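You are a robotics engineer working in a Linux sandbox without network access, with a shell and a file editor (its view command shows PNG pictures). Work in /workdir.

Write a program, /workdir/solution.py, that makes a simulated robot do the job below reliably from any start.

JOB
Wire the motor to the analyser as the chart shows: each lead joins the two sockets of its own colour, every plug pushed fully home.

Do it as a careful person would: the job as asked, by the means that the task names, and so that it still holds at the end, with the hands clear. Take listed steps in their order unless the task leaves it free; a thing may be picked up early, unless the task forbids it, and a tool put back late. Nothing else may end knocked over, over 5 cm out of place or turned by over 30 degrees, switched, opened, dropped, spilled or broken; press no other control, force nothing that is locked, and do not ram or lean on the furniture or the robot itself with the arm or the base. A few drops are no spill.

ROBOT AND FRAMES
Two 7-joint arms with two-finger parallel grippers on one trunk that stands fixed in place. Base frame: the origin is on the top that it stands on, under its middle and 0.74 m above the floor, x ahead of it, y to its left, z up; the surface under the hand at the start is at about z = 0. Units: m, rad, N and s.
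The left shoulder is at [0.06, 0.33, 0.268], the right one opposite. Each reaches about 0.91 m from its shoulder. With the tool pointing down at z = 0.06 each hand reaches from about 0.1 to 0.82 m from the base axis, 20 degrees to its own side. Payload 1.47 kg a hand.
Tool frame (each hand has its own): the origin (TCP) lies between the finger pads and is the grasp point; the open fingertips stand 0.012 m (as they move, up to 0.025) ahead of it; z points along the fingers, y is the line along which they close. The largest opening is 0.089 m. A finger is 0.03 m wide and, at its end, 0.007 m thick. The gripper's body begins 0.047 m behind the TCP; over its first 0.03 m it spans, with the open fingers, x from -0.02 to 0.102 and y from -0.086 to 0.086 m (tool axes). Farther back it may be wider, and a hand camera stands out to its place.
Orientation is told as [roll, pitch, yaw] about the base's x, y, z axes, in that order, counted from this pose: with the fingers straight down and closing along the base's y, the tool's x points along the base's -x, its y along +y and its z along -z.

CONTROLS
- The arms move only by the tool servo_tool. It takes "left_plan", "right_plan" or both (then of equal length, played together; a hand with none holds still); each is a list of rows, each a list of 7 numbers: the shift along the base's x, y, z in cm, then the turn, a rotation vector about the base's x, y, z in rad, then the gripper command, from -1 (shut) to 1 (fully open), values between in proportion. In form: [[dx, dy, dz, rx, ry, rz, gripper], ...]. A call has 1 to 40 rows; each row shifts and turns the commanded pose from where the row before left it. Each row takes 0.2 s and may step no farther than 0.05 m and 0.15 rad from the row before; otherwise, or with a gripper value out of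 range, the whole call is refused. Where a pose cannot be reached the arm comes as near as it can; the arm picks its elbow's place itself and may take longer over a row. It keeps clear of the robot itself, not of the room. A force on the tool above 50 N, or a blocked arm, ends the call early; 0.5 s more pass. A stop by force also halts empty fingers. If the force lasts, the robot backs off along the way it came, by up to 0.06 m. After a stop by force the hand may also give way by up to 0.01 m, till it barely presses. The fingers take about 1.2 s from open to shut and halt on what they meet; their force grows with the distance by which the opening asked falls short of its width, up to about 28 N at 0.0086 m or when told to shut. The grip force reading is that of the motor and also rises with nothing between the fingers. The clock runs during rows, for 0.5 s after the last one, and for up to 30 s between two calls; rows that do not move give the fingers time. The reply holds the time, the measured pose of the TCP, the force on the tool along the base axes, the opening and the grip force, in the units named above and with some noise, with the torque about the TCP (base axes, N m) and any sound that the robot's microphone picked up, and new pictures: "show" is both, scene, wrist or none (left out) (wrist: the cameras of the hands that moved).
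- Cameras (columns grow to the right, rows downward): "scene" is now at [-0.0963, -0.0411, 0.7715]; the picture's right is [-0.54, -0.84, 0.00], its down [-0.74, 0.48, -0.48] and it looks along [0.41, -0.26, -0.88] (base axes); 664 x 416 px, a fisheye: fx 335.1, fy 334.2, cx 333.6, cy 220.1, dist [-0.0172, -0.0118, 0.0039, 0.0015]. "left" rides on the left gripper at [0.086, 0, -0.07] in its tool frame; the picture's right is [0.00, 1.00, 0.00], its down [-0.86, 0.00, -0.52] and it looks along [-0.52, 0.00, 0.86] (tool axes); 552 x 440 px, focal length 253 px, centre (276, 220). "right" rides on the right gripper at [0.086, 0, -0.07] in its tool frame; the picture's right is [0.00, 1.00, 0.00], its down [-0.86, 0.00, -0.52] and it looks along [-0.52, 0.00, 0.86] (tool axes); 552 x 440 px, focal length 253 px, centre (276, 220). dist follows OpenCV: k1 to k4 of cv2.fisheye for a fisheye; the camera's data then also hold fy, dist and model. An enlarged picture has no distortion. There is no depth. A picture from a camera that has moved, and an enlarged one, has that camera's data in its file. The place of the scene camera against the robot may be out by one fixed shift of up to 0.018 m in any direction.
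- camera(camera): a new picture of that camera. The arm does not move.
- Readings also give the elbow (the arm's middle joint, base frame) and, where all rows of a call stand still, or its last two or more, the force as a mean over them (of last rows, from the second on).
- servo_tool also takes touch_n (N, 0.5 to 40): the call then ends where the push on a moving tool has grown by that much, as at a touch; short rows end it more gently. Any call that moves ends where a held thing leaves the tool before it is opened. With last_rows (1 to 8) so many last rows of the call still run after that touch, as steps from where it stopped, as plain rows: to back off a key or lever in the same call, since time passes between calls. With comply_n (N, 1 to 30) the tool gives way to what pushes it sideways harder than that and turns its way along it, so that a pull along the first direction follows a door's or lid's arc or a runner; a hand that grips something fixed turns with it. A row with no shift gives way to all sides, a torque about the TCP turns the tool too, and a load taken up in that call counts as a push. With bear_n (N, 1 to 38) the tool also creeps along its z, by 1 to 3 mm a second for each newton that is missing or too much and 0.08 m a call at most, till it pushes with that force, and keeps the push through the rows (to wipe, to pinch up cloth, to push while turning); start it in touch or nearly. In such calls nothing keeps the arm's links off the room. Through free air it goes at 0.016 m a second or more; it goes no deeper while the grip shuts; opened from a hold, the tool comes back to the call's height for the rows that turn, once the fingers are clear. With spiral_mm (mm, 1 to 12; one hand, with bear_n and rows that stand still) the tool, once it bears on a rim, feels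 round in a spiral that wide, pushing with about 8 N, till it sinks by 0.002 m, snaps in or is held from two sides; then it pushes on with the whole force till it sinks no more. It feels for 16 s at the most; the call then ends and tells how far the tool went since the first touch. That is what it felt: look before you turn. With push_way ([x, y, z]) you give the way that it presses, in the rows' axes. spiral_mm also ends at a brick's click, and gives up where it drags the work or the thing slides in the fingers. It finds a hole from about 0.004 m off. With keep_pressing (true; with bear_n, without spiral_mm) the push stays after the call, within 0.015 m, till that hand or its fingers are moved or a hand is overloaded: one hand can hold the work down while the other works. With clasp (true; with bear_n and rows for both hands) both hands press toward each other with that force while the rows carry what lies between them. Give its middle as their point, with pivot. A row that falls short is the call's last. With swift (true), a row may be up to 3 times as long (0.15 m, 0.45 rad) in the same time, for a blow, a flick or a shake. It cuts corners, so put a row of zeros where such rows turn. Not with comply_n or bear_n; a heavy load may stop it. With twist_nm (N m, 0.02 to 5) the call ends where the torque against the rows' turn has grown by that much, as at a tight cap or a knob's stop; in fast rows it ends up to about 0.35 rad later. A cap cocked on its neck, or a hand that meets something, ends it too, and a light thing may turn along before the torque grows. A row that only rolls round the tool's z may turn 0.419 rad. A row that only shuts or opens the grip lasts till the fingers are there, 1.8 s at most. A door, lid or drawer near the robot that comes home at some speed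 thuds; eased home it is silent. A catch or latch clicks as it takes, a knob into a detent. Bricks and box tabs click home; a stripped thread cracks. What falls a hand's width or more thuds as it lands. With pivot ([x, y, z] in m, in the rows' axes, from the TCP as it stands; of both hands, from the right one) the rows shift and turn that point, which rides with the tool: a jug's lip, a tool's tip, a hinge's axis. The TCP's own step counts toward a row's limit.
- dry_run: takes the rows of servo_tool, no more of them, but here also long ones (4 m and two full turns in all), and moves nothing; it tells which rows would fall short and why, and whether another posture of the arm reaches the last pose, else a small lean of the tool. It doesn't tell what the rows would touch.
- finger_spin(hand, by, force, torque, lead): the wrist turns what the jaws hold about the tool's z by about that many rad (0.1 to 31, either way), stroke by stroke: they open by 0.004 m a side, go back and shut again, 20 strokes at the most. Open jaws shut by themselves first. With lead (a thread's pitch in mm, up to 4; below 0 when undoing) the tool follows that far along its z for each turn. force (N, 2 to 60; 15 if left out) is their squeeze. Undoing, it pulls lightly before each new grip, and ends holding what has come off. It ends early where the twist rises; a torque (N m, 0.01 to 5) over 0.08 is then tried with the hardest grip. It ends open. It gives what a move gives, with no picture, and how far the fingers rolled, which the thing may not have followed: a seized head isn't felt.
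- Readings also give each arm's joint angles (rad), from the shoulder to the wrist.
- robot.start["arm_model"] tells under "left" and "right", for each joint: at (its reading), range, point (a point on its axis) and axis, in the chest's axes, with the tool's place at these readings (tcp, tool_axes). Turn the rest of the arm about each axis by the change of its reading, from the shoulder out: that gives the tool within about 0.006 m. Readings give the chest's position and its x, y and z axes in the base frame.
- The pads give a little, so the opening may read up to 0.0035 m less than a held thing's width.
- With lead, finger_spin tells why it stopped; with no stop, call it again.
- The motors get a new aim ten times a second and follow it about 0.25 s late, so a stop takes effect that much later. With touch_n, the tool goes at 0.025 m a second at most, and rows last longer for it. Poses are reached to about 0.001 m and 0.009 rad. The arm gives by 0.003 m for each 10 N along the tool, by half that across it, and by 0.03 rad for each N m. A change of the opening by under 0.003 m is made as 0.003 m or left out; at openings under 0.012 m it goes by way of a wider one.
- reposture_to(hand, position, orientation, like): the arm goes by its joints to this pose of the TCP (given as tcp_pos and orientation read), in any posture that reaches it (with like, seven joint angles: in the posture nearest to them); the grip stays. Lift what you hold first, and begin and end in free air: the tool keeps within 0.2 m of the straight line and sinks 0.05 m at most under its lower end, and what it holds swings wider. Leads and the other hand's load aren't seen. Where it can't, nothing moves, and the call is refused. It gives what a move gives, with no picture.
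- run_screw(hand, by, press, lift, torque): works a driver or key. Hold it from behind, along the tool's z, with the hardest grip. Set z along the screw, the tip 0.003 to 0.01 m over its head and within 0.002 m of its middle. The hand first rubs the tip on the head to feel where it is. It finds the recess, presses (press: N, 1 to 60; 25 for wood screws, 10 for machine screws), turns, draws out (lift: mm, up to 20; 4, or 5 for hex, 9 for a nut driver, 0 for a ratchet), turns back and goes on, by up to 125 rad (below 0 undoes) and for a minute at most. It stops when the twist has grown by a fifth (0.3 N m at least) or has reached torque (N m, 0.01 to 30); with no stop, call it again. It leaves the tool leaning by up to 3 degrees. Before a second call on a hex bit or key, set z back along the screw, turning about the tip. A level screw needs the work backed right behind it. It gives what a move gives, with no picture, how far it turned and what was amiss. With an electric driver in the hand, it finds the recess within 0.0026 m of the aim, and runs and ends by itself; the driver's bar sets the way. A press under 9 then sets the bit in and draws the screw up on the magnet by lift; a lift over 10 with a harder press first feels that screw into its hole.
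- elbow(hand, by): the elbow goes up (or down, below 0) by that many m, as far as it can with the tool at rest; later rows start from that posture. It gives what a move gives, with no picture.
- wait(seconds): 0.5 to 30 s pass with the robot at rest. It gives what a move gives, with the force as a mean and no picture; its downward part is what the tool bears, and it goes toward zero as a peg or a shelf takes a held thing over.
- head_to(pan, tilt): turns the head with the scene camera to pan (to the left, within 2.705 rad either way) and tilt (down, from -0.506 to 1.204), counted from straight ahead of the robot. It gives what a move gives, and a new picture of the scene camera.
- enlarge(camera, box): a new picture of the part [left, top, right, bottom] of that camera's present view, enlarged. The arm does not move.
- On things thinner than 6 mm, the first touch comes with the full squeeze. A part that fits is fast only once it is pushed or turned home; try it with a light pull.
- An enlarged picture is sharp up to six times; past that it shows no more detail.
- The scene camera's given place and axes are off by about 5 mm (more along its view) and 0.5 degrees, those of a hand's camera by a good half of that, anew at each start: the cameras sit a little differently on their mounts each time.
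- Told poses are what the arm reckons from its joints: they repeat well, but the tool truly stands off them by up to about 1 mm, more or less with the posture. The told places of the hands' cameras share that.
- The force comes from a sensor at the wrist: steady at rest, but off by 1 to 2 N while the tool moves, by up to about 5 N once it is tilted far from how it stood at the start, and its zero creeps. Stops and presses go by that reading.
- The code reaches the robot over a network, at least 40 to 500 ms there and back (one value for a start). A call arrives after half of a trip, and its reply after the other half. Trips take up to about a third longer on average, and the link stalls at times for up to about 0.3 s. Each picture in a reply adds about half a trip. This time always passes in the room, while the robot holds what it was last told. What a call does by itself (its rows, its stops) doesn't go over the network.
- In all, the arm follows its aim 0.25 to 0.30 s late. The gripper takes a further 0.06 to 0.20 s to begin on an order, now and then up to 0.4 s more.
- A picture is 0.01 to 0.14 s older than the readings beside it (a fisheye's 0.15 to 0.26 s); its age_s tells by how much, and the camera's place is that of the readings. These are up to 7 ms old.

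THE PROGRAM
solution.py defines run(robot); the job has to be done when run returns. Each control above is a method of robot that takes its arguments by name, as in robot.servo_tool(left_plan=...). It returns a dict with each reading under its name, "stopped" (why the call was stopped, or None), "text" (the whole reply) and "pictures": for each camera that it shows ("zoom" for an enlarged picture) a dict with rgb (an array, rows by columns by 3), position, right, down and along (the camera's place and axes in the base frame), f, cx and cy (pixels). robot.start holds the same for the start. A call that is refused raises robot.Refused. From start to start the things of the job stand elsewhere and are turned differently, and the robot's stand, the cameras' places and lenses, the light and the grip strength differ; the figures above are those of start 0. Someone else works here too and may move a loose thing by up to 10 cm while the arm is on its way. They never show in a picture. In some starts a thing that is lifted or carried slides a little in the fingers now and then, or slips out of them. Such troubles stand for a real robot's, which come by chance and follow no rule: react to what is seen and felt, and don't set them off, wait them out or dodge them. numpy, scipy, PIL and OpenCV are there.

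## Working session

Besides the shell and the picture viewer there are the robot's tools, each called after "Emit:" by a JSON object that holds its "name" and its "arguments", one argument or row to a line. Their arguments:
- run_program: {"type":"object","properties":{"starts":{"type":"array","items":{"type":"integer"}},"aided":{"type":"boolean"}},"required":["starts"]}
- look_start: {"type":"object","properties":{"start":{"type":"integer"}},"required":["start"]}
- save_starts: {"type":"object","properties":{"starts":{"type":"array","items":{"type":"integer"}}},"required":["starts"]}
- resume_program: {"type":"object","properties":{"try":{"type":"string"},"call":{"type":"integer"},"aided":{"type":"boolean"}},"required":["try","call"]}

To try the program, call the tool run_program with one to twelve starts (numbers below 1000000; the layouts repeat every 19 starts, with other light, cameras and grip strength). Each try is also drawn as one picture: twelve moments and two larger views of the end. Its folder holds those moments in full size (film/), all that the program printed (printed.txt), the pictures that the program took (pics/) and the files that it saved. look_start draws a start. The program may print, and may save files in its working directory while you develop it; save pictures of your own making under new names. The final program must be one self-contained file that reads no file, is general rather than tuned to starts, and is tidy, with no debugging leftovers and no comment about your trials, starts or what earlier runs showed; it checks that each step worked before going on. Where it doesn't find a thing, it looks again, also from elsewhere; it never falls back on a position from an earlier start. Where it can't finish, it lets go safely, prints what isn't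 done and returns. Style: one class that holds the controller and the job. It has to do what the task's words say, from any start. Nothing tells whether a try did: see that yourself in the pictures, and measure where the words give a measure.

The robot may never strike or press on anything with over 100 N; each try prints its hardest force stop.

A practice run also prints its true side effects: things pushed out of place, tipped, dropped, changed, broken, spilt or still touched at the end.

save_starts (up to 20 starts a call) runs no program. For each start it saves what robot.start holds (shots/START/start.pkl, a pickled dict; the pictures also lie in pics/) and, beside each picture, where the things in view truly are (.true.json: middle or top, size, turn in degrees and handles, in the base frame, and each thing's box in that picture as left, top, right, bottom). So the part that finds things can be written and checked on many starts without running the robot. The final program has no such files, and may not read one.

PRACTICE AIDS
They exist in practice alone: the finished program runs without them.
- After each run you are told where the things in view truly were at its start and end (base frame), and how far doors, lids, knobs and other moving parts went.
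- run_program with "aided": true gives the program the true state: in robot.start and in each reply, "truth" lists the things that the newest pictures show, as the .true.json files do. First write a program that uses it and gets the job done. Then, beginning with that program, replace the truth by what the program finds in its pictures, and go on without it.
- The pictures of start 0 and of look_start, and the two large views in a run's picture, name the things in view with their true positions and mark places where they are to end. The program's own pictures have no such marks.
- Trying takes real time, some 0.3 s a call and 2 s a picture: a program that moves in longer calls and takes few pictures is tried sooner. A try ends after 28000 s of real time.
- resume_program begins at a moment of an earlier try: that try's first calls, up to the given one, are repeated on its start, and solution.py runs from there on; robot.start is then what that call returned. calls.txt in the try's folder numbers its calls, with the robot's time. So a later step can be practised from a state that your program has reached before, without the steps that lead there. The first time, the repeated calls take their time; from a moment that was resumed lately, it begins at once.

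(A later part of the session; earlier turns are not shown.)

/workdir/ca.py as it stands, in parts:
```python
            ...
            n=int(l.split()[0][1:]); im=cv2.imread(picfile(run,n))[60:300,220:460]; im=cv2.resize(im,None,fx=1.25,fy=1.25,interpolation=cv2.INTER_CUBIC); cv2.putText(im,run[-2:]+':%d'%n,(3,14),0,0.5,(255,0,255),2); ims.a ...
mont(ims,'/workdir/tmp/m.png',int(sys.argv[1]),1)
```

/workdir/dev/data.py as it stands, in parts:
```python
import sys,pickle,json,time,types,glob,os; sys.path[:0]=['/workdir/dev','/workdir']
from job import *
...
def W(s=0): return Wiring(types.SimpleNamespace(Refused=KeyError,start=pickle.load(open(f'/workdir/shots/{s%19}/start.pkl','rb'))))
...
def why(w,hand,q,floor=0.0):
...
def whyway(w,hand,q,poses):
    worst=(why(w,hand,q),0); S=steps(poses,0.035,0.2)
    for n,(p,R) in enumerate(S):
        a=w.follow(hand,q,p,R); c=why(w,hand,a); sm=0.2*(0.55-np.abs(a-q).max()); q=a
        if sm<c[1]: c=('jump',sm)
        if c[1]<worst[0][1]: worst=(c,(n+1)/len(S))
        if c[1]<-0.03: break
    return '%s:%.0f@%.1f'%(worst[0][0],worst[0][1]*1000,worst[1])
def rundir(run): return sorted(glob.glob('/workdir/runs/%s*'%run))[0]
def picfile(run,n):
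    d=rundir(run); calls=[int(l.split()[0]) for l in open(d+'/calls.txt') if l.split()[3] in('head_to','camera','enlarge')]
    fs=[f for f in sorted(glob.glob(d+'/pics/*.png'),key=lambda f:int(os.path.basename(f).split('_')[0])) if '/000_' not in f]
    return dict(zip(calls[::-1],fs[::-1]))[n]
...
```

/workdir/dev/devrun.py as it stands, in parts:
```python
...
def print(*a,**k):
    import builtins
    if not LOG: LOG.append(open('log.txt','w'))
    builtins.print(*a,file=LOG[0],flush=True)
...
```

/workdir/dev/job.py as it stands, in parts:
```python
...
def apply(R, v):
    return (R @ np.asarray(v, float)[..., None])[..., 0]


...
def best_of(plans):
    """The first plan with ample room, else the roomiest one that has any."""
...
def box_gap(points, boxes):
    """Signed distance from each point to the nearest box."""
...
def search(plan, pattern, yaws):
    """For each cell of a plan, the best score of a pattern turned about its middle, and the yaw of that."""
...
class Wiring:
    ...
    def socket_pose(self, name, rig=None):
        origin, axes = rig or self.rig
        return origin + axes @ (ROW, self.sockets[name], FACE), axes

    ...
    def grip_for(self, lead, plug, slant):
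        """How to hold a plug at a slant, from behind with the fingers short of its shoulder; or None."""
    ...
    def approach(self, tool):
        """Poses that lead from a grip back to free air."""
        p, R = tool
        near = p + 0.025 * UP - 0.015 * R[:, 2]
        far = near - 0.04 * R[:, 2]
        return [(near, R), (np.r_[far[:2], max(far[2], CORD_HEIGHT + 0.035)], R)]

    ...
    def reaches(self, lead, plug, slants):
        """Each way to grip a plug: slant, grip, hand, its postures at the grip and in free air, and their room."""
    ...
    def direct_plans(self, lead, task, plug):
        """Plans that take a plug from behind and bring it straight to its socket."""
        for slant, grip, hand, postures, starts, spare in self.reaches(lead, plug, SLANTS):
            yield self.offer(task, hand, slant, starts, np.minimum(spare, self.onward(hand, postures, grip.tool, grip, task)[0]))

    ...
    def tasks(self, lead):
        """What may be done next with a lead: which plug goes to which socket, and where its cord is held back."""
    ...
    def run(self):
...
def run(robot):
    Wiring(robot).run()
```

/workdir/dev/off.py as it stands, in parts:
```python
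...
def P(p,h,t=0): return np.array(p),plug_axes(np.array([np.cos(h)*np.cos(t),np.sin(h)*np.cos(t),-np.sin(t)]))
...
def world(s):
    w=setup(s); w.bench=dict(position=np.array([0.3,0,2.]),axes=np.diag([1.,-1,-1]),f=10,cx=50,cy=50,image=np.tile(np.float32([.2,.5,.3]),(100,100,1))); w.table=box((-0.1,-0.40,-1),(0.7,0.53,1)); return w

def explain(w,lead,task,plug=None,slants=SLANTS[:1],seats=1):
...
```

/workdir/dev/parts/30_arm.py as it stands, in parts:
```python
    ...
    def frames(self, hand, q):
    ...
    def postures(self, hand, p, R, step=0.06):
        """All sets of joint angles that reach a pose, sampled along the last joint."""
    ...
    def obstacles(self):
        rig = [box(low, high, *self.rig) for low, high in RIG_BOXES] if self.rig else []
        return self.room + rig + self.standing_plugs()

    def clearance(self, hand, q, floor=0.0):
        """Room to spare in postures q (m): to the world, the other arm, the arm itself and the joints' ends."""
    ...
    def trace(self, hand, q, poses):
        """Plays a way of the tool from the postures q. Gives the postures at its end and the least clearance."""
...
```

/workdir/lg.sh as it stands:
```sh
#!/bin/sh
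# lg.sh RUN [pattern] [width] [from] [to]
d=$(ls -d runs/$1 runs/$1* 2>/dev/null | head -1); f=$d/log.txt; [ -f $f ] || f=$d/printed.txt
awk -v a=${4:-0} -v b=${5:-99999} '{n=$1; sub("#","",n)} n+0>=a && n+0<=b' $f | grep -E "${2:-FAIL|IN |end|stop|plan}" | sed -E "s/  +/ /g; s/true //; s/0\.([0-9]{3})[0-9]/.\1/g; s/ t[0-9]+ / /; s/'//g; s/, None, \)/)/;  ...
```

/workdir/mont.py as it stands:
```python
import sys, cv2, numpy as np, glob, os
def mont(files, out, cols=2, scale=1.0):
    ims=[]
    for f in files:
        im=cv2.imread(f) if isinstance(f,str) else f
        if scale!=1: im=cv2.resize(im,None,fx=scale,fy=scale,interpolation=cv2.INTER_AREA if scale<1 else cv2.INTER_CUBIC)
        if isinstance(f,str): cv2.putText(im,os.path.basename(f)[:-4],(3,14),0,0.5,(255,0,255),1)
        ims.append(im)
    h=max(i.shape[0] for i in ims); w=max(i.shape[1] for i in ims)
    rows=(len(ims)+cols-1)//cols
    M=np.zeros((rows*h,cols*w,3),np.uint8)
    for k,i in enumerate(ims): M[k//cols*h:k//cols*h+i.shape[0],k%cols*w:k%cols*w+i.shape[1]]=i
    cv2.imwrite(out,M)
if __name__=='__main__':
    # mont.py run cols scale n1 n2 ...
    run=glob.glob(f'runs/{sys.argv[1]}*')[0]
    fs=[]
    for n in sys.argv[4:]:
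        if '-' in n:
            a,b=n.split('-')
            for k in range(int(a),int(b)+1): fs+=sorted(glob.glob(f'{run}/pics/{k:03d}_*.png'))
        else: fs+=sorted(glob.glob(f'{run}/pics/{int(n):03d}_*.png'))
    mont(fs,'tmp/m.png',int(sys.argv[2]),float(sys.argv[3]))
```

```bash
cd /workdir; for s in 38 39 51; do echo "--- $s"; ./lg.sh 024_start$s 'FAIL|IN |end|stop|plan|pop|blocked|HIGH' 135 | sed -E 's/\| err.*//; s/ [0-9.]+s$//; s/ t-?[0-9.]+ r-?[0-9]+//g'; done
```

```text
--- 38
#24 plan (blue, analyser) [.243 -.144 .006] h170 (right, 90, 10, [.190 -.190 .006] h112)
#50 plan (blue, analyser) [.229 -.187 .006] h125 (right, 90, 10, [.190 -.250 .006] h135)
#57 blocked q5:-46@0.3 [ 1.98 -0.04 -1.25 2.59 3. -0.57 1.81]
#57 FAIL the arms way is not free [wire, fetch, settle, glide]
#68 plan (blue, analyser) [.181 -.198 .008] h174 (right, 90, 10, [.190 -.250 .006] h135)
#78 blocked jump:-6@0.1 [ 2.48 -0.2 -1.47 2.78 2.58 -0.43 1.62]
#78 FAIL the arms way is not free [wire, lay_down, carry, glide]
#92 plan (blue, analyser) [.231 -.187 .006] h125 (right, -90, 10, [.190 -.250 .006] h135)
#106 FAIL the fingers do not get beside the blue plug [wire, fetch, settle]
#117 plan (orange, motor) [.186 .113 .007] h-179 (left, 43, 1, None)
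#162 IN (orange, motor) 
#173 plan (orange, analyser) [.179 .130 .007] h178 (left, 43, 9, None)
#185 carried HIGH w.012 [-0.1 -0.4 0. ]
#220 IN (orange, analyser) 
#231 plan (yellow, motor) [.191 .256 .006] h165 (right, 35, 11, None)
#243 carried HIGH w.012 [-1.3 -1.8 2.3]
#310 FAIL the yellow plug does not find its socket [wire, enter]
#326 plan (yellow, motor) [.225 .161 .007] h-119 (left, 35, 12, None)
#366 IN (yellow, motor) 
#377 plan (yellow, analyser) [.283 .203 .006] h45 (right, 43, 12, None)
#439 IN (yellow, analyser) 
#450 plan (black, analyser) [.135 -.195 .007] h-175 (right, 43, 7, None)
#456 blocked post3:-11@1.0 [ 2.17 0.88 -1.62 2.66 0.88 1.69 2.72]
#456 FAIL the arms way is not free [wire, fetch, settle, glide]
#469 plan (black, analyser) [.147 -.240 .006] h-168 (right, 43, 8, None)
#511 IN (black, analyser) 
#522 plan (black, motor) [.178 -.151 .006] h147 (right, 43, 6, None)
#534 carried HIGH w.017 [-1.8 -2. 3.5]
#567 IN (black, motor) 
#578 plan (blue, analyser) [.217 -.077 .013] h132 (right, 35, 8, None)
#585 FAIL no room for the fingers at the blue plug [wire, fetch, settle]
#598 plan (blue, analyser) [.210 -.091 .011] h-167 (right, 35, 8, None)
#610 carried HIGH w.013 [-1.7 -1.9 2.6]
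#641 IN (blue, analyser) 
#652 plan (blue, motor) [.245 -.118 .017] h161 (right, 43, 10, None)
#654 FAIL the blue plug is not where it was seen [wire]
#662 end 7 {black: 1, blue: 5, orange: 0, yellow: 1}
--- 39
#24 plan (black, analyser) [.191 -.339 .006] h168 (right, 35, 12, None)
#55 FAIL the black plug does not go home [wire, push_home]
#66 plan (yellow, motor) [.123 .123 .006] h-147 (left, 35, 11, None)
#109 IN (yellow, motor) 
#120 plan (yellow, analyser) [.135 .136 .006] h-163 (left, 35, 9, None)
#132 carried HIGH w.012 [-0.1 -0.2 -1.4]
#165 IN (yellow, analyser) 
#177 plan (orange, motor) [.189 .176 .007] h171 (left, 43, 7, None)
#220 IN (orange, motor) 
#231 plan (orange, analyser) [.176 .201 .007] h150 (right, 43, 10, None)
#271 IN (orange, analyser) 
#282 FAIL the black plug cannot be reached [wire, plan]
#292 FAIL the black plug cannot be reached [wire, plan]
#302 plan (blue, analyser) [.183 -.222 .006] h-178 (right, 70, 10, [.130 -.220 .006] h158)
#330 plan (blue, analyser) [.164 -.222 .006] h-174 (right, 43, 4, None)
#334 blocked q7:-29@1.0 [ 1.67 -0.06 -1.28 2.59 0.17 1.37 -2.94]
#334 FAIL the arms way is not free [wire, fetch, glide]
#346 plan (blue, analyser) [.164 -.221 .006] h-174 (right, -90, 10, [.130 -.220 .006] h-113)
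#372 plan (blue, analyser) [.120 -.221 .006] h-136 (right, 35, 11, None)
#386 carried HIGH w.012 [-0.7 1.3 -1.1]
#443 IN (blue, analyser) 
#454 plan (blue, motor) [.162 -.116 .007] h145 (right, -90, 10, [.100 -.100 .006] h135)
#478 plan (blue, motor) [.155 -.125 .007] h150 (right, 70, 10, [.100 -.100 .006] h135)
#504 plan (blue, motor) [.157 -.124 .007] h149 (right, 90, 10, [.100 -.160 .006] h158)
#511 blocked q1:-16@1.0 [ 2.67 -0.38 -1.4 2.63 2.55 -0.66 2.3 ]
#511 FAIL the arms way is not free [wire, fetch, settle, glide]
#524 plan (blue, motor) [.157 -.124 .007] h149 (right, -110, 6, [.100 -.160 .006] h158)
#549 plan (blue, motor) [.118 -.162 .006] h167 (right, 43, 10, None)
#561 carried HIGH w.012 [-1.4 1.8 -1.3]
#637 FAIL the blue plug does not find its socket [wire, enter]
#653 plan (blue, motor) [.112 -.154 .007] h150 (right, 35, 11, None)
#659 blocked jump:-6@0.5 [ 1.66 -0.24 -1.46 2.87 0.47 1.08 -2.72]
#659 FAIL the arms way is not free [wire, fetch, settle, glide]
#668 end 5 {black: 3, blue: 4, orange: 0, yellow: 0}
--- 51
#24 plan (blue, analyser) [.145 -.191 .006] h-159 (right, 35, 11, None)
#36 carried HIGH w.012 [ 1.1 -1.3 -0.7]
#70 IN (blue, analyser) 
#81 plan (blue, motor) [.248 -.166 .005] h-118 (right, 35, 11, None)
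#166 FAIL the blue plug does not find its socket [wire, enter]
#167 blocked q7:-32@0.9 [ 0.18 0.85 0.82 1.56 -0.16 1.39 0.86]
#167 FAIL the arms way is not free [put_back, glide]
#180 plan (blue, motor) [.323 .074 .084] h-172 (right, 90, 12, [.190 .050 .006] h112)
#182 FAIL the blue plug is not where it was seen [wire]
#225 FAIL no loose blue plug is seen [wire, inspect]
#235 plan (black, analyser) [.156 -.292 .006] h-150 (right, 35, 12, None)
#298 IN (black, analyser) 
#309 plan (black, motor) [.241 -.241 .006] h-160 (right, 43, 10, None)
#339 FAIL the black plug does not go home [wire, push_home]
#355 plan (black, motor) [.267 -.237 .010] h-111 (right, 90, 10, [.220 -.250 .008] h-113)
#381 plan (black, motor) [.255 -.221 .009] h-122 (right, 90, 10, [.250 -.280 .008] h-90)
#407 plan (black, motor) [.274 -.242 .010] h-111 (right, -90, 10, [.220 -.250 .008] h-113)
#436 plan (black, motor) [.255 -.219 .009] h-123 (right, -90, 8, [.250 -.280 .008] h-90)
#460 plan (black, motor) [.274 -.241 .010] h-111 (right, 70, 11, [.220 -.250 .008] h-113)
#486 plan (black, motor) [.255 -.219 .009] h-123 (right, 70, 10, [.250 -.280 .008] h-90)
#510 plan (black, motor) [.273 -.241 .009] h-112 (right, -110, 10, [.220 -.250 .008] h-113)
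#538 plan (black, motor) [.255 -.220 .010] h-123 (right, -110, 10, [.250 -.280 .008] h-90)
#564 plan (black, motor) [.275 -.242 .010] h-111 (right, 110, 10, [.220 -.250 .008] h-113)
#579 FAIL the arm fell short [withdraw, glide]
#591 plan (black, motor) [.256 -.222 .009] h-122 (right, 110, 10, [.250 -.280 .008] h-90)
#617 plan (black, motor) [.276 -.243 .010] h-110 (right, -130, 10, [.250 -.220 .008] h-67)
#641 plan (black, motor) [.254 -.202 .008] h-132 (right, 90, 10, [.220 -.250 .008] h-113)
#667 plan (black, motor) [.255 -.217 .009] h-123 (right, -130, 10, [.250 -.280 .008] h-90)
#695 FAIL the black plug cannot be reached [wire, plan]
#705 FAIL the black plug cannot be reached [wire, plan]
#715 plan (orange, motor) [.221 .166 .006] h-171 (left, 35, 9, None)
#759 IN (orange, motor) 
#770 plan (orange, analyser) [.240 .091 .005] h88 (left, 35, 10, None)
#834 IN (orange, analyser) 
#845 plan (yellow, motor) [.203 .232 .006] h-156 (left, 35, 11, None)
#889 IN (yellow, motor) 
#900 plan (yellow, analyser) [.203 .214 .006] h157 (left, 35, 11, None)
#971 IN (yellow, analyser) 
#982 plan (black, motor) [.269 -.238 .009] h-97 (right, -70, 5, [.220 -.250 .008] h-113)
#1008 plan (black, motor) [.234 -.224 .011] h-120 (right, -90, 10, [.160 -.220 .008] h-135)
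#1036 plan (black, motor) [.177 -.204 .008] h-146 (right, 43, 4, None)
#1047 FAIL the lead is caught [wire, carry]
#1060 end 6 {black: 4, blue: 3, orange: 0, yellow: 0}
```

```bash
cd /workdir; cat > fl.py <<'E'
# fl.py cols scale RUN:call ... : the last hand zoom at or before each call
import sys; sys.path.insert(0,'/workdir/dev')
from data import *
ims=[]; k=float(sys.argv[2])
for a in sys.argv[3:]:
    if ':' in a: run,a=a.split(':')
    kind='camera' if a[-1]=='s' else 'enlarge'; n=int(a.rstrip('s'))
    N=[int(l.split()[0]) for l in open(rundir(run)+'/calls.txt') if l.split()[3]==kind]
    n=min(c for c in N if c>=n) if kind=='camera' else max(c for c in N if c<=n)
    im=cv2.imread(picfile(run,n))
    if kind=='camera': im=cv2.resize(im[70:310,190:491],(552,440),interpolation=cv2.INTER_CUBIC)
    elif im.shape[0]>500: im=cv2.resize(im,(440,440),interpolation=cv2.INTER_AREA)
    im=cv2.resize(im,None,fx=k,fy=k,interpolation=cv2.INTER_AREA); cv2.putText(im,run[-2:]+':%d'%n,(3,14),0,0.5,(255,0,255),2); ims.append(im)
mont(ims,'/workdir/tmp/m.png',int(sys.argv[1]),1)
E
python3 fl.py 4 0.56 024_start38:250 305 024_start39:45 55s 400 570 630 024_start51:100 160 320 1047s 950;  ./lg.sh 024_start39 'gripped|carried|look|touch|press|entered|FAIL' 170 24 60; ./lg.sh 024_start51 'gripped|carried|look|touch|press|entered|FAIL' 170 309 340
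```

```text
#33 gripped w.017 [-21.5 0.0 29.3] b36.3 [ .221 -.347 .027]
#35 carried w.017 [ 0. 0. -0.7]
#37 look [-21.6 0.5 29.1] b35.4 err [ 0.7 -0.3 0.4] yaw2 tilt87 rig [-0.1 -0.3 -0.5] tip [-1.2 0.6 17.4] [0.2 0.23 0.73 0.89]
#39 touch 4 [ .317 -.073 .082] [-0.1 0.2 0.5]
#42 look [-21.7 0.2 28.8] b35.6 err [1.1 0.3 0.1] yaw2 tilt87 rig [-0.1 -0.4 -0.3] tip [0.6 0.3 1.9] [0.33 0.48 0.66 0.68]
#44 look [-21.9 0.4 28.9] b35.0 err [ 0.5 0.5 -0.5] yaw2 tilt87 rig [-0. -0.6 -0.3] tip [1.6 0.4 4.3] [0.49 0.61 0.72 0.87]
#46 look [-22.0 0.6 29.2] b35.2 err [ 1. -0.3 -0.5] yaw2 tilt88 rig [ 0. -0.5 -0.3] tip [ 2.3 -0.4 3.2] [0.33 0.46 0.67 0.67]
#47 touch 7 [ .329 -.074 0.08 ] [-0.8 -0.3 1.3]
#52 press 10 False z0 80.0 0.0:-1,-1,4 -0.5:-2,-2,8 -0.5:-1,0,8 -0.7:-2,-0,10 -0.4:-1,2,3
#55 FAIL the black plug does not go home [wire, push_home]
#318 gripped w.016 [-19.0 0.0 28.7] b41.2 [ .266 -.231 .028]
#321 carried w.017 [ 1.6 -1.7 -0.2]
#323 look [-19.2 1.0 28.8] b41.5 err [-0.9 -1.2 1.6] yaw7 tilt87 rig [ 0.7 -1.5 1.2] tip [ 0.7 1.5 14.9] [0.15 0.27 0.68 0.81]
#325 touch 4 [ .357 -.011 .085] [ 1.3 -2. -0.7]
#328 look [-19.3 0.9 28.7] b41.5 err [-1.4 -0.1 1.2] yaw8 tilt87 rig [ 1.5 -1. 1.7] tip [6.3 0.4 6. ] [0.38 0.52 0.7 0.78]
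#330 look [-19.5 1.4 28.8] b41.4 err [-0.9 -0.8 1.4] yaw9 tilt87 rig [ 2.2 -1.5 1.7] tip [ 8. -0. 5.2] [0.36 0.49 0.63 0.57]
#331 touch 7 [ .378 -.008 0.083 ] [ 0.8 -1.9 0.8]
#336 press 10 False z0 83.0 0.0,-0,2 -0.1:-0,-1,5 -0.2:-0,-0,7 -0.3:-0,-2,12 0.0:-1,0,1
#339 FAIL the black plug does not go home [wire, push_home]
```

View /workdir/tmp/m.png

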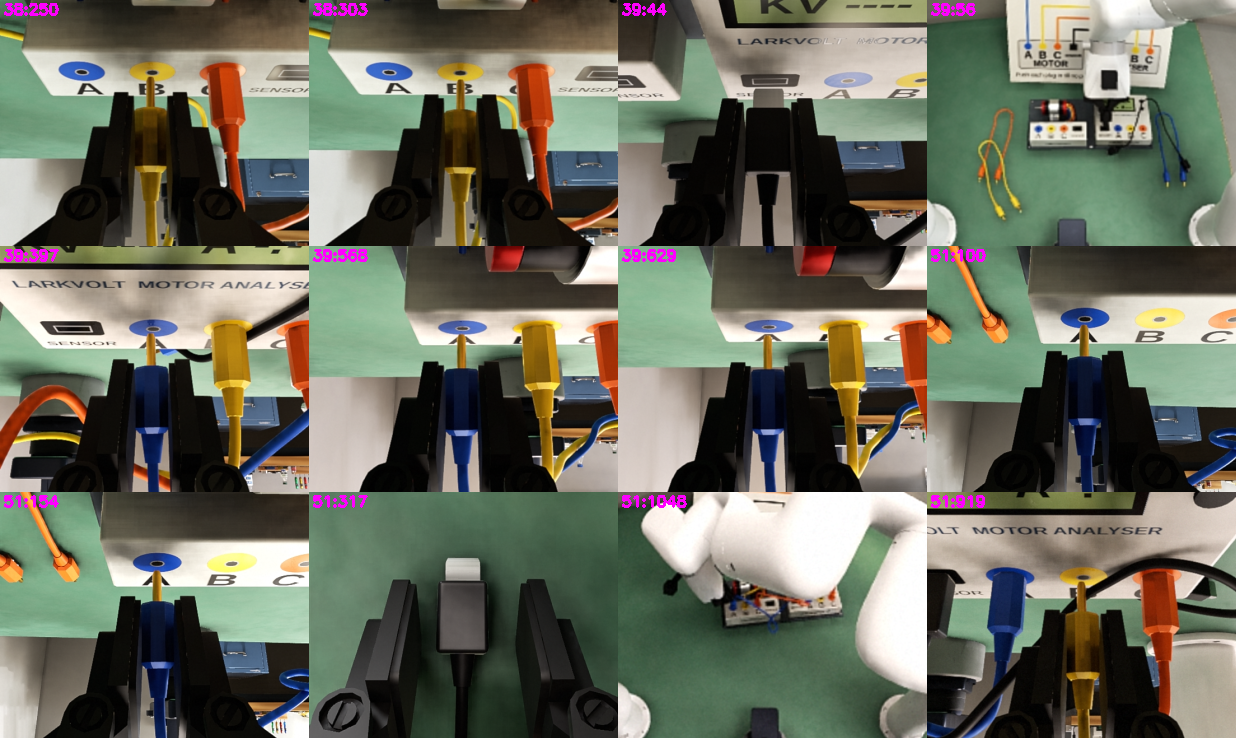

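```bash
cd /workdir; ./lg.sh 024_start38 'gripped|look|touch|press' 150 231 272; echo; ./lg.sh 024_start39 'gripped|look|touch|press' 150 549 590; echo; ./lg.sh 024_start51 'gripped|look|touch|press' 150 81 120
```

```text
#240 gripped w.012 [-17.5 0.0 30.1] b30.8 [.215 .248 .027]
#245 look [-17.6 1.4 26.7] b31.0 err [ 2.3 -1.1 0.9] yaw1 tilt82 rig [ 3.6 -1.5 1.8] tip [-2.6 1. 18. ] [0.11 0.11 0.61 0.65]
#247 touch 4 [.351 .041 .085] [-1.5 -1.9 3.1]
#250 look [-17.7 1.2 27.3] b31.1 err [ 2.2 -1.9 0.5] yaw0 tilt82 rig [ 4.8 -1.8 2.2] tip [-2.9 0.6 1.3] [0.34 0.26 0.58 0.6 ]
#252 look [-17.8 1.2 27.3] b31.2 err [ 1.2 -1.6 0.5] yaw0 tilt82 rig [ 5. -1.7 2.1] tip [-4. -0.4 1.4] [0.33 0.33 0.58 0.59]
#254 look [-17.8 1.2 27.4] b31.3 err [ 1.5 -1.3 0.5] yaw0 tilt82 rig [ 4.9 -1.8 2.1] tip [-3.6 0.2 1.4] [0.33 0.3 0.58 0.6 ]
#255 touch 7 [.358 .042 .084] [-2. -2.2 2.9]
#260 press 10 False z0 84.8 0.0:-1,-1,3 0.0:-1,-2,5 0.0:-2,-0,7 -0.1:-3,-2,11 -0.2:-1,1,3
#263 look [-17.9 1.5 27.2] b31.6 err [ 1.4 -1.1 0.8] yaw0 tilt82 rig [ 4.7 -1.7 2.1] tip [-2.5 0.3 0.7] [0.31 0.35 0.59 0.6 ]
#264 touch 7 [.359 .041 .085] [-1.6 -2.1 3.1]
#269 press 10 False z0 85.4 0.0:-0,-1,3 0.0:-1,-1,5 -0.1:-2,-2,7 0.0:-1,-1,10 0.0:-1,1,3
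#272 look [-18.0 1.3 26.9] b31.8 err [ 1.4 -1.9 1. ] yaw0 tilt83 rig [ 4.8 -1.7 2. ] tip [-5.5 0.3 1. ] [0.29 0.34 0.59 0.61]

#558 gripped w.012 [-18.8 0.0 28.3] b40.5 [ 0.145 -.167 .028]
#563 look [-18.8 0.2 28.2] b40.5 err [ 2.6 0.6 -0.7] yaw46 tilt84 rig [ 4.2 -0.9 0.4] tip [-2.9 1. 15.9] [0.13 0.43 0.53 0.66]
#565 touch 4 [.315 .081 .085] [-1.6 1.7 -0.3]
#568 look [-18.8 0.4 27.6] b41.0 err [ 3.4 0.1 -0.3] yaw47 tilt84 rig [ 4.1 -1.1 0.3] tip [-1.6 -0.2 2.3] [0.3 0.6 0.53 0.56]
#569 touch 7 [.322 .081 .081] [-1.8 1.2 -0.2]
#577 press 10 False z0 81.6 0.0:-0,-2,3 0.0:-0,-2,5 -0.2:-1,-2,7 -0.7:-1,-2,8 -3.1,-2,6 -3.1:-0,-1,8 -3.1:-0,-1,11 -3.1,2,2
#580 look [-18.8 0.2 27.4] b41.3 err [3.5 0.1 0.2] yaw47 tilt85 rig [ 4.9 -1. 0.3] tip [-0.9 -0.1 1.9] [0.27 0.62 0.53 0.59]
#582 look [-18.7 0.2 27.4] b41.7 err [3.5 0.9 0.6] yaw47 tilt86 rig [ 6.5 -0.7 0.7] tip [-0.9 0.6 2.8] [0.26 0.59 0.54 0.64]
#584 look [-18.7 0.3 27.2] b41.7 err [ 3.5 0.4 -0.3] yaw48 tilt86 rig [ 5.6 -0.9 0.5] tip [-1. 0.3 2.2] [0.25 0.51 0.51 0.57]
#585 touch 7 [.323 .082 .084] [-1.3 1.4 -1. ]

#90 gripped w.012 [-15.7 0.0 28.5] b33.4 [ .257 -.145 .030]
#95 look [-15.7 0.7 29.7] b33.3 err [-0.3 -1. -0.1] yaw96 tilt84 rig [ 4.6 -1.1 2.2] tip [-4. 1.6 12.7] [0.21 0.61 0.68 0.74]
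#97 touch 4 [.347 .080 .087] [ 0.6 -1.4 0.7]
#100 look [-15.7 0.7 29.3] b33.6 err [ 0.1 -0.8 -0.1] yaw97 tilt84 rig [ 5.8 -0.9 2.4] tip [-5.4 0. 0.5] [0.19 0.53 0.58 0.74]
#101 touch 7 [.352 .080 .083] [ 0.5 -1.6 0.6]
#109 press 10 False z0 83.6 0.0:-0,-1,2 -0.1:-1,-2,5 -0.2:-1,-2,6 -0.8:-1,-3,8 -1.2:-1,-2,10 -2.8:-0,-2,9 -3.1:-0,-3,12 -3.0,2,2
#112 look [-15.7 0.5 29.8] b33.7 err [-0.6 -0.5 -0.3] yaw97 tilt85 rig [ 5.7 -0.9 2.5] tip [-2.7 0.7 4.2] [0.17 0.57 0.61 0.8 ]
#114 look [-15.7 0.7 29.2] b33.7 err [-0.6 -0.5 -0.3] yaw98 tilt84 rig [ 5.3 -0.9 2.4] tip [-4.7 -0.3 0.4] [0.19 0.53 0.55 0.72]
#116 look [-15.7 0.5 29.4] b33.6 err [-0.7 -0.8 0.1] yaw98 tilt85 rig [ 5.3 -1.3 2.4] tip [-4.2 0.6 0.7] [0.2 0.56 0.52 0.77]
#117 touch 7 [.353 .081 .086] [ 0.6 -1.6 0.5]
```

```bash
cd /workdir; grep -l -i spiral -r runs/*/printed.txt dev tmp/*.py 2>/dev/null | head; grep -h -i -A3 'spiral' runs/*/printed.txt | cut -c1-260 | head -24; ./lg.sh 024_start38 'touch|press' 150 272 310
```

```text
runs/016_start13/printed.txt
#72 t138   push {'bear_n': 12, 'spiral_mm': 4, 'push_way': [0, 0, -1]} [ 0.3847 -0.1097  0.0797] [ 0.5 -0.8  1. ] True
#73 t142   push {'touch_n': 25} [ 0.3853 -0.1098  0.077 ] [ 1.4 -1.1  0.3] True
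#74 t148   push {'touch_n': 34} [ 0.3853 -0.1101  0.0744] [ 1.4 -1.8  2.3] True
#76 t150 IN ('blue', 'analyser') | err [ 0.9  0.4 -6. ] true yaw-8 tilt90
--
#102 t211   push {'bear_n': 12, 'spiral_mm': 4, 'push_way': [0, 0, -1]} [0.3546 0.0832 0.0789] [ 1.1 -0.5  1.3] True
#103 t216   push {'touch_n': 25} [0.3556 0.0833 0.078 ] [ 2.2 -0.9  0.3] True
#104 t221   push {'touch_n': 34} [0.3567 0.0835 0.0759] [ 0.3 -9.3 28.8] False
#106 t223 IN ('blue', 'motor') | err [ 0.4  1.  -5. ] true yaw53 tilt89
--
#183 t406   push {'bear_n': 12, 'spiral_mm': 4, 'push_way': [0, 0, -1]} [ 0.3857 -0.1766  0.0762] [ 0.7 -0.5  2.8] True
#184 t409   push {'touch_n': 25} [ 0.3861 -0.1766  0.0759] [-0.7 -0.9  6.3] True
#185 t415   push {'touch_n': 34} [ 0.3863 -0.1763  0.0757] [-1.4 -1.5  9.5] True
#185 t415 FAIL the orange plug does not go home ['wire:1237', 'insert:61', 'insert:1165']
--
#238 t540   push {'bear_n': 12, 'spiral_mm': 4, 'push_way': [0, 0, -1]} [ 0.3882 -0.1366  0.0792] [0.3 1.1 2.2] True
#239 t545   push {'touch_n': 25} [ 0.3883 -0.1368  0.0789] [-0.3  1.9  3.3] True
#240 t550   push {'touch_n': 34} [ 0.3895 -0.1368  0.0742] [-4.2 10.8 26. ] False
#242 t553 IN ('yellow', 'analyser') | err [ 0.5  0.6 -6. ] true yaw-85 tilt89
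#277 touch 7 [.358 .041 .081] [-1.6 -2.2 3.3]
#283 press 10 False z0 81.6 0.0,-0,3 -0.1,-1,5 -0.3:-0,-1,7 -0.7,-2,9 -1.1,-2,11 -1.0,-0,3
#291 touch 7 [.362 .041 .085] [-2. -2.1 3.1]
#296 press 10 False z0 85.1 0.0:-1,-0,3 -0.1:-1,-1,5 -0.1:-1,-2,7 -0.1:-1,-2,11 0.0,-0,3
#304 touch 7 [.358 .041 .081] [ 0.7 -1.4 2.8]
#310 press 10 False z0 81.5 0.0,-0,3 -0.1,-1,5 -0.3,-2,7 -0.9,-2,10 -1.3,-1,11 -1.1,2,2
```

```bash
cd /workdir; cat > tmp/t32.py <<'E'
import re,glob,sys
for d in sorted(sum((glob.glob('runs/%s*'%a) for a in sys.argv[1:]),[])):
    L=open(d+'/log.txt').read().split('\n'); tr=g=None; high=''
    for l in L:
        if ' plan ' in l: lead=l.split("'")[1]; tr=g=None; sl=re.search(r"'(?:left|right)', (-?\d+)",l).group(1)
        if ' spot ' in l and ' t' in l[12:]: sp=l
        if ' track ' in l: tr=l
        if ' gripped ' in l: g=l
        if ' carried ' in l: high='H'*('HIGH' in l)
        if ' look ' in l and g:
            f=lambda l:'%5s/%3s'%(re.search(r' h-?\d+ t(-?[\d.]+)',l).group(1),(re.search(r'tilt(-?\d+)',l) or [0,'?'])[1])
            print(d[-2:],l.split()[0],lead[:3],sl,high,'spot',f(sp),'track',f(tr),re.search(r'err \[.*?\]',tr).group(0)[4:].replace('  ',' '),'grip',re.search(r'\[.*?\] b[\d.]+',g).group(0),'look',re.search(r'\[.*?\] b[\d.]+',l).group(0),re.search(r'tilt\d+',l).group(0)); g=None
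E
python3 tmp/t32.py 024
```

```text
38 #130 ora 43  spot   0.5/  0 track   4.1/  0 [0.5 2. 1.3] grip [-19.9 0.0 30.4] b41.1 look [-20.0 0.7 31.2] b41.9 tilt85
38 #187 ora 43 H spot  -0.5/  0 track   2.5/  0 [0.5 2.5 1.1] grip [-20.5 0.0 29.0] b41.6 look [-20.6 -0.0 29.4] b42.3 tilt87
38 #245 yel 35 H spot   0.8/  0 track   7.7/  0 [-1.5 1.2 1.8] grip [-17.5 0.0 30.1] b30.8 look [-17.6 1.4 26.7] b31.0 tilt82
38 #339 yel 35  spot  -1.2/  0 track   0.8/  0 [0.1 1.5 0.7] grip [-19.5 0.0 30.3] b32.9 look [-19.6 0.8 32.1] b33.5 tilt88
38 #393 yel 43  spot   1.0/  0 track   5.8/  0 [ 0.3 -0.5 0.6] grip [-19.3 0.0 28.1] b42.9 look [-19.4 1.0 27.7] b43.2 tilt84
38 #483 bla 43  spot   5.5/  0 track  -1.0/  0 [-2.2 0.2 0.2] grip [-22.5 0.0 29.4] b43.8 look [-22.6 2.0 26.4] b44.0 tilt89
38 #536 bla 43 H spot   1.1/  2 track   1.3/  2 [-1.6 1.1 -0.8] grip [-21.5 0.0 27.7] b41.7 look [-21.7 1.6 25.6] b42.0 tilt90
38 #612 blu 35 H spot  54.3/ 54 track  52.6/ 52 [-1.6 0.9 0.6] grip [-15.5 0.0 29.5] b36.7 look [-15.5 0.8 27.9] b36.7 tilt87
39 #37 bla 35  spot   0.7/  0 track  -3.5/  0 [0.2 1. 0.8] grip [-21.5 0.0 29.3] b36.3 look [-21.6 0.5 29.1] b35.4 tilt87
39 #79 yel 35  spot  -0.2/  0 track  -2.0/  0 [-0.2 -2.8 1. ] grip [-21.0 0.0 28.3] b36.7 look [-21.0 1.7 27.7] b36.0 tilt88
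39 #134 yel 35 H spot  -0.4/  0 track  -2.0/  0 [-0.8 -3.  1.1] grip [-20.4 0.0 29.4] b36.3 look [-20.4 1.9 28.4] b36.0 tilt88
39 #190 ora 43  spot   1.6/  0 track   3.0/  0 [-1.2 -3.  1.2] grip [-20.6 0.0 28.1] b41.6 look [-20.7 1.3 28.0] b42.3 tilt87
39 #245 ora 43  spot   1.7/  0 track   6.5/  0 [2. 2.2 1.7] grip [-19.0 0.0 29.3] b41.6 look [-19.1 -0.7 28.3] b42.2 tilt83
39 #388 blu 35 H spot   1.2/  0 track   5.7/  0 [0. 0.7 1.4] grip [-18.7 0.0 29.5] b35.0 look [-18.8 -0.4 30.2] b35.1 tilt84
39 #563 blu 43 H spot   2.4/  2 track   7.4/  2 [0.6 2.2 0.7] grip [-18.8 0.0 28.3] b40.5 look [-18.8 0.2 28.2] b40.5 tilt84
51 #38 blu 35 H spot  -0.1/  0 track  -1.8/  0 [-1.  2.5 1. ] grip [-20.5 0.0 28.8] b36.0 look [-20.7 0.7 28.2] b36.5 tilt88
51 #95 blu 35  spot  18.0/ 19 track  19.6/ 16 [-1.6 1.7 0.2] grip [-15.7 0.0 28.5] b33.4 look [-15.7 0.7 29.7] b33.3 tilt84
51 #248 bla 35  spot  -0.5/  0 track  -2.5/  0 [-1.2 2.4 0.4] grip [-21.3 0.0 29.2] b36.4 look [-21.6 0.8 28.7] b36.6 tilt86
51 #323 bla 43  spot  11.5/  9 track   7.8/  9 [-1.4 2.7 -0.2] grip [-19.0 0.0 28.7] b41.2 look [-19.2 1.0 28.8] b41.5 tilt87
51 #728 ora 35  spot   0.8/  0 track   1.1/  0 [ 2.4 -1.5 0.9] grip [-19.9 0.0 29.9] b35.5 look [-20.0 0.8 32.1] b36.1 tilt89
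51 #785 ora 35  spot  17.9/ 17 track  21.2/ 17 [ 1.9 -0.6 0.7] grip [-16.6 0.0 28.6] b35.4 look [-16.7 0.0 29.4] b36.0 tilt85
51 #858 yel 35  spot   0.6/  0 track   0.9/  0 [ 2.1 -1.1 0.8] grip [-20.0 0.0 28.8] b35.2 look [-20.2 0.0 30.3] b35.7 tilt87
51 #914 yel 35  spot   4.2/  3 track   4.8/  3 [ 1.6 -0.5 0.3] grip [-18.6 0.0 30.0] b34.6 look [-18.7 -0.2 32.4] b35.0 tilt88
```

```bash
cd /workdir; cat > ov.py <<'E'
# ov.py cols scale RUN:call[l|r] ... : the overview half before each call
import sys; sys.path.insert(0,'/workdir/dev')
from data import *
ims=[]; k=float(sys.argv[2])
for a in sys.argv[3:]:
    if ':' in a: run,a=a.split(':')
    n=int(a.rstrip('lr')); C=[l.split() for l in open(rundir(run)+'/calls.txt')]
    N=[int(c[0]) for c,d,e in zip(C,C[1:],C[2:]) if (c[3],d[3],e[3])==('enlarge','enlarge','camera') and int(c[0])<=n]
    L,R=[cv2.imread(picfile(run,N[-1]+j)) for j in (0,1)]
    im={'l':L,'r':R}.get(a[-1]); im=np.hstack([L[:,150:615],R[:,50:515]])[:560] if im is None else im[:560]
    im=cv2.resize(im,None,fx=k,fy=k,interpolation=cv2.INTER_AREA); cv2.putText(im,run[-2:]+':%d'%N[-1],(3,14),0,0.5,(255,0,255),2); ims.append(im)
mont(ims,'/workdir/tmp/m.png',int(sys.argv[1]),1)
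E
python3 ov.py 3 0.45 024_start39:454 478 549 024_start51:180 309 355 024_start38:50 578 652
```

```text
(no output)
```

View /workdir/tmp/m.png

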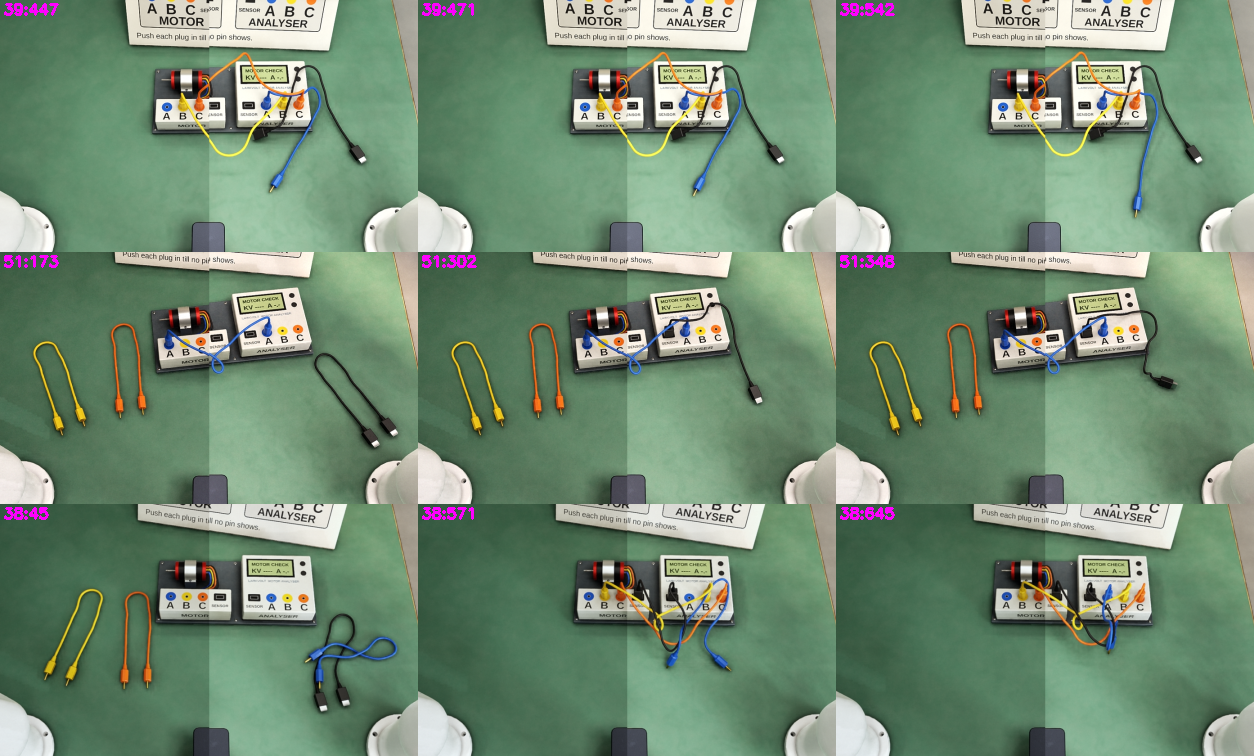

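```bash
cd /workdir; cat > tmp/t33.py <<'E'
import sys; sys.path.insert(0,"dev"); from off import *
for s in map(int,sys.argv[1:]):
  for block,other in (('analyser','motor'),('motor','analyser')):
    w=world(s); w.loose={}; lead='yellow'; w.plugged=[(lead,block)]; A=w.socket_pose((lead,block))[0]; sg=1 if block=='motor' else -1
    task=SimpleNamespace(socket=(lead,other),anchor=A,tied=True,plug=None); out=[]
    for r in (0.17,0.24):
        row=[]
        for a in (195,170,145,120,95,70):
            c=''
            for dh in (-35,0,35):
                d=np.radians(a)*sg; plug=P([A[0]+r*np.cos(d),A[1]+r*np.sin(d),0.0065],d+np.radians(dh)*sg)
                if box_gap(plug[0],w.obstacles())<0.02 or plug[0][1]<-0.4: c+=' '; continue
                b=best_of(w.direct_plans(lead,task,plug))
                c+=('+' if b.room>0.005 else 'o') if b else 'c' if list(w.reaches(lead,plug,SLANTS)) else '.'
            row.append(c)
        out.append('|'.join(row))
    print(s,w.rig[0][:2].round(2),block[:3],'   '.join(out),flush=True)
E
time python3 tmp/t33.py 0 1 3 8 15
```

```text
0 [ 0.38 -0.05] ana ..+|+.+|+.+|+.+|+..|+..   +++|+++|+++|+++|+++|++o
0 [ 0.38 -0.05] mot ..+|+.+|+.+|+.+|+..|+..   +++|+++|+++|+++|+++|+++
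1 [ 0.34 -0.04] ana ..+|+.+|+.+|+.+|+.o|+..   +++|++o|+++|.++|+++|+++
1 [ 0.34 -0.04] mot ..+|+.+|+.+|+.+|+..|o..   ++.|.++|+++|+++|+++|+++
3 [0.25 0.01] ana    |..+|..+|o.+|...|o..      |..+|.+.|.++|.++|.++
3 [0.25 0.01] mot    |..+|o.o|+.+|...|...      |.+o|cc.|..c|.c+|+++
8 [ 0.2  -0.04] ana ...|..c|...|..o|..o|...   ...|.+.|...|...|..+|.++
8 [ 0.2  -0.04] mot    |..+|..+|..o|...|...   ...|..+|.co|.c.|.c+|c++
15 [ 0.28 -0.04] ana +.o|+.+|+.+|+.+|+..|c..      |.+.|o..|..o|.++|c++
15 [ 0.28 -0.04] mot ..+|+.+|+.+|+.+|+.o|+..      |..+|.++|+++|+++|++.
real	1m38.947s
user	1m39.071s
sys	0m0.052s
```

```bash
cd /workdir; cat >> dev/off.py <<'E'

def reason2(w,lead,plug,sl=SLANTS[0]):
    g=w.grip_for(lead,plug,sl)
    if not g: return 'nogrip'
    out=[]
    for h in HANDS:
        Q=w.postures(h,*g.tool,step=0.12)
        if not len(Q): out.append(h[0]+':noik'); continue
        c=w.clearance(h,Q)
        if c.max()<=0: k,v=why(w,h,Q[c.argmax()]); out.append('%s:%s%.0f'%(h[0],k+':',v*1000)); continue
        Q=Q[c>0]; poses=[g.tool,*w.approach(g.tool)]; st,sp=w.trace(h,Q,poses); k=sp.argmax()
        out.append(h[0]+'>'+whyway(w,h,Q[k],poses))
    return ' '.join(out)
E
cat > tmp/t34.py <<'E'
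import sys; sys.path.insert(0,"dev"); from off import *
print(W(0).limits['right'].T)
for s in map(int,sys.argv[1:]):
  for block,other in (('analyser','motor'),('motor','analyser')):
    w=world(s); w.loose={}; lead='yellow'; w.plugged=[(lead,block)]; A=w.socket_pose((lead,block))[0]; sg=1 if block=='motor' else -1
    task=SimpleNamespace(socket=(lead,other),anchor=A,tied=True,plug=None)
    for a in (145,120,95,70):
        d=np.radians(a)*sg; plug=P([A[0]+.24*np.cos(d),A[1]+.24*np.sin(d),0.0065],d)
        print(s,block[:3],a,plug[0][:2].round(2),reason2(w,lead,plug),'||',explain(w,lead,task,plug))
E
python3 tmp/t34.py 3 8
```

```text
[[-3.0543 -2.0246 -3.0543 -0.0524 -3.0543 -1.6581 -3.0543]
 [ 3.0543  2.0595  3.0543  3.1591  3.0543  3.1067  3.0543]]
3 ana 145 [ 0.01 -0.22] l>arm:-7@0.7 r>plug6:12@0.0 || r15 q7:-45@0.4 q7:-47@0.5 plug6:12@0.0
3 ana 120 [ 0.09 -0.29] l:arm:-2 r>plug6:12@0.0 || r8 q7:-45@0.4 q7:-44@0.5 self:10@0.0
3 ana 95 [ 0.19 -0.32] l>arm:14@0.0 r>plug6:14@0.0 || r7 self:-4@0.1 q1:-4@1.0 plug6:14@0.0 | l39 arm:1@0.3 plug6:7@0.0 q6:-20@0.7
3 ana 70 [ 0.29 -0.31] l>plug6:12@0.0 r>plug6:12@0.0 || r5 plug6:12@0.0 plug6:12@0.0 q7:-40@0.3 | l35 plug6:12@0.0 jump:-2@0.1 q5:-25@0.7
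3 mot 145 [0.02 0.25] l>self:2@0.0 r:arm:-14 || l3 q1:-33@0.2 q1:-32@0.3 q7:-32@0.5
3 mot 120 [0.09 0.32] l:self:-7 r:arm:-23 || 
3 mot 95 [0.19 0.35] l>q1:1@1.0 r:arm:-1 || l2 q1:-38@0.1 q1:-39@0.3 q7:-46@0.4
3 mot 70 [0.3  0.33] l>q7:10@0.0 r>rig7:11@0.2 || l1 wall4:-61@0.2 wall4:-48@0.2 wall4:-48@0.1 | r38 rig7:12@0.0 plug6:9@0.0 q7:-46@0.6
8 ana 145 [-0.03 -0.27] l:arm:-45 r:self:-29 || 
8 ana 120 [ 0.05 -0.34] l:arm:-62 r:self:-46 || 
8 ana 95 [ 0.15 -0.37] l:arm:-47 r:self:-31 || 
8 ana 70 [ 0.25 -0.36] l>plug6:13@0.0 r>q7:12@0.0 || r2 q7:-44@0.3 q7:-39@0.4 q7:12@0.0 | l23 arm:4@0.3 jump:10@0.1 q7:-56@0.6
8 mot 145 [-0.04  0.19] l>post7:7@0.0 r>arm:-2@0.7 || l8 q7:-39@0.4 q7:-41@0.5 wall3:-31@0.4
8 mot 120 [0.04 0.26] l>q1:8@0.0 r:arm:-5 || l2 q7:-31@0.3 wall3:-32@0.2 wall3:-32@0.1
8 mot 95 [0.14 0.3 ] l>wall2:9@1.0 r:arm:-3 || l6 q7:-47@0.3 wall4:-34@0.4 q7:-34@0.3
8 mot 70 [0.24 0.28] l>rig7:7@0.2 r>rig7:7@0.2 || l6 q7:-40@0.2 q7:-41@0.4 wall3:-36@0.3 | r21 rig7:8@0.0 rig7:8@0.0 post4:-13@0.2
```

```bash
cd /workdir; cat > tmp/t35.py <<'E'
import sys; sys.path.insert(0,"dev"); from off import *
w=world(0)
def sv(hand,q):
    q=np.array(q); Rs,ts=w.frames(hand,q); tcp=Rs[7]@TCP+ts[7]
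    axes=np.stack([Rs[i,:,1] if i%2 else MIRROR[hand]*Rs[i,:,2] for i in range(7)]); pts=apply(Rs[:7],JOINT_POINTS)+ts[:7]
    J=np.concatenate([np.cross(axes,tcp-pts),0.2*axes],-1); return np.linalg.svd(J)[1][-1]
for q in ([1.98,-0.04,-1.25,2.59,3.,-0.57,1.81],[2.48,-0.2,-1.47,2.78,2.58,-0.43,1.62],[2.17,.88,-1.62,2.66,.88,1.69,2.72],[1.67,-.06,-1.28,2.59,.17,1.37,-2.94],[2.67,-.38,-1.4,2.63,2.55,-.66,2.3],[1.66,-.24,-1.46,2.87,.47,1.08,-2.72],[.18,.85,.82,1.56,-.16,1.39,.86],PARKED): print(round(sv('right',q),3),end=' ')
print()
for s in range(0,19,2):
    w=world(s); o=[]
    for lead in LEADS:
        for task in w.tasks(lead)[:1]:
            for sl in (SLANTS[:1],ANY_SLANT[:1],ANY_SLANT[1:2]):
                R=list(islice(w.reaches(lead,task.plug,sl),1))
                o.append('%2.0f'%(1000*max(sv(R[0][2],q) for q in R[0][3])) if R else '--')
        o.append('|')
    print(s,' '.join(o))
E
python3 tmp/t35.py
```

```text
0.015 0.021 0.081 0.029 0.041 0.022 0.073 0.083 
0 122 61 62 | -- 89 85 | -- 87 74 | 95 -- 57 |
2 -- 80 97 | -- 89 89 | -- 78 80 | 115 61 61 |
4 133 74 76 | -- 77 70 | -- 84 89 | 115 60 60 |
6 131 -- 61 | 122 87 90 | 108 -- -- | 114 56 57 |
8 -- -- 62 | -- -- 57 | -- -- -- | -- 79 82 |
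10 -- -- 64 | -- 64 65 | -- 78 90 | 132 64 67 |
12 131 76 83 | -- 82 80 | 119 83 84 | 119 54 55 |
14 125 91 96 | -- -- 55 | -- -- -- | 120 -- 52 |
16 119 60 61 | -- 99 96 | 115 -- 54 | 102 -- 46 |
18 132 76 76 | -- 82 81 | -- 64 65 | 120 -- -- |
```

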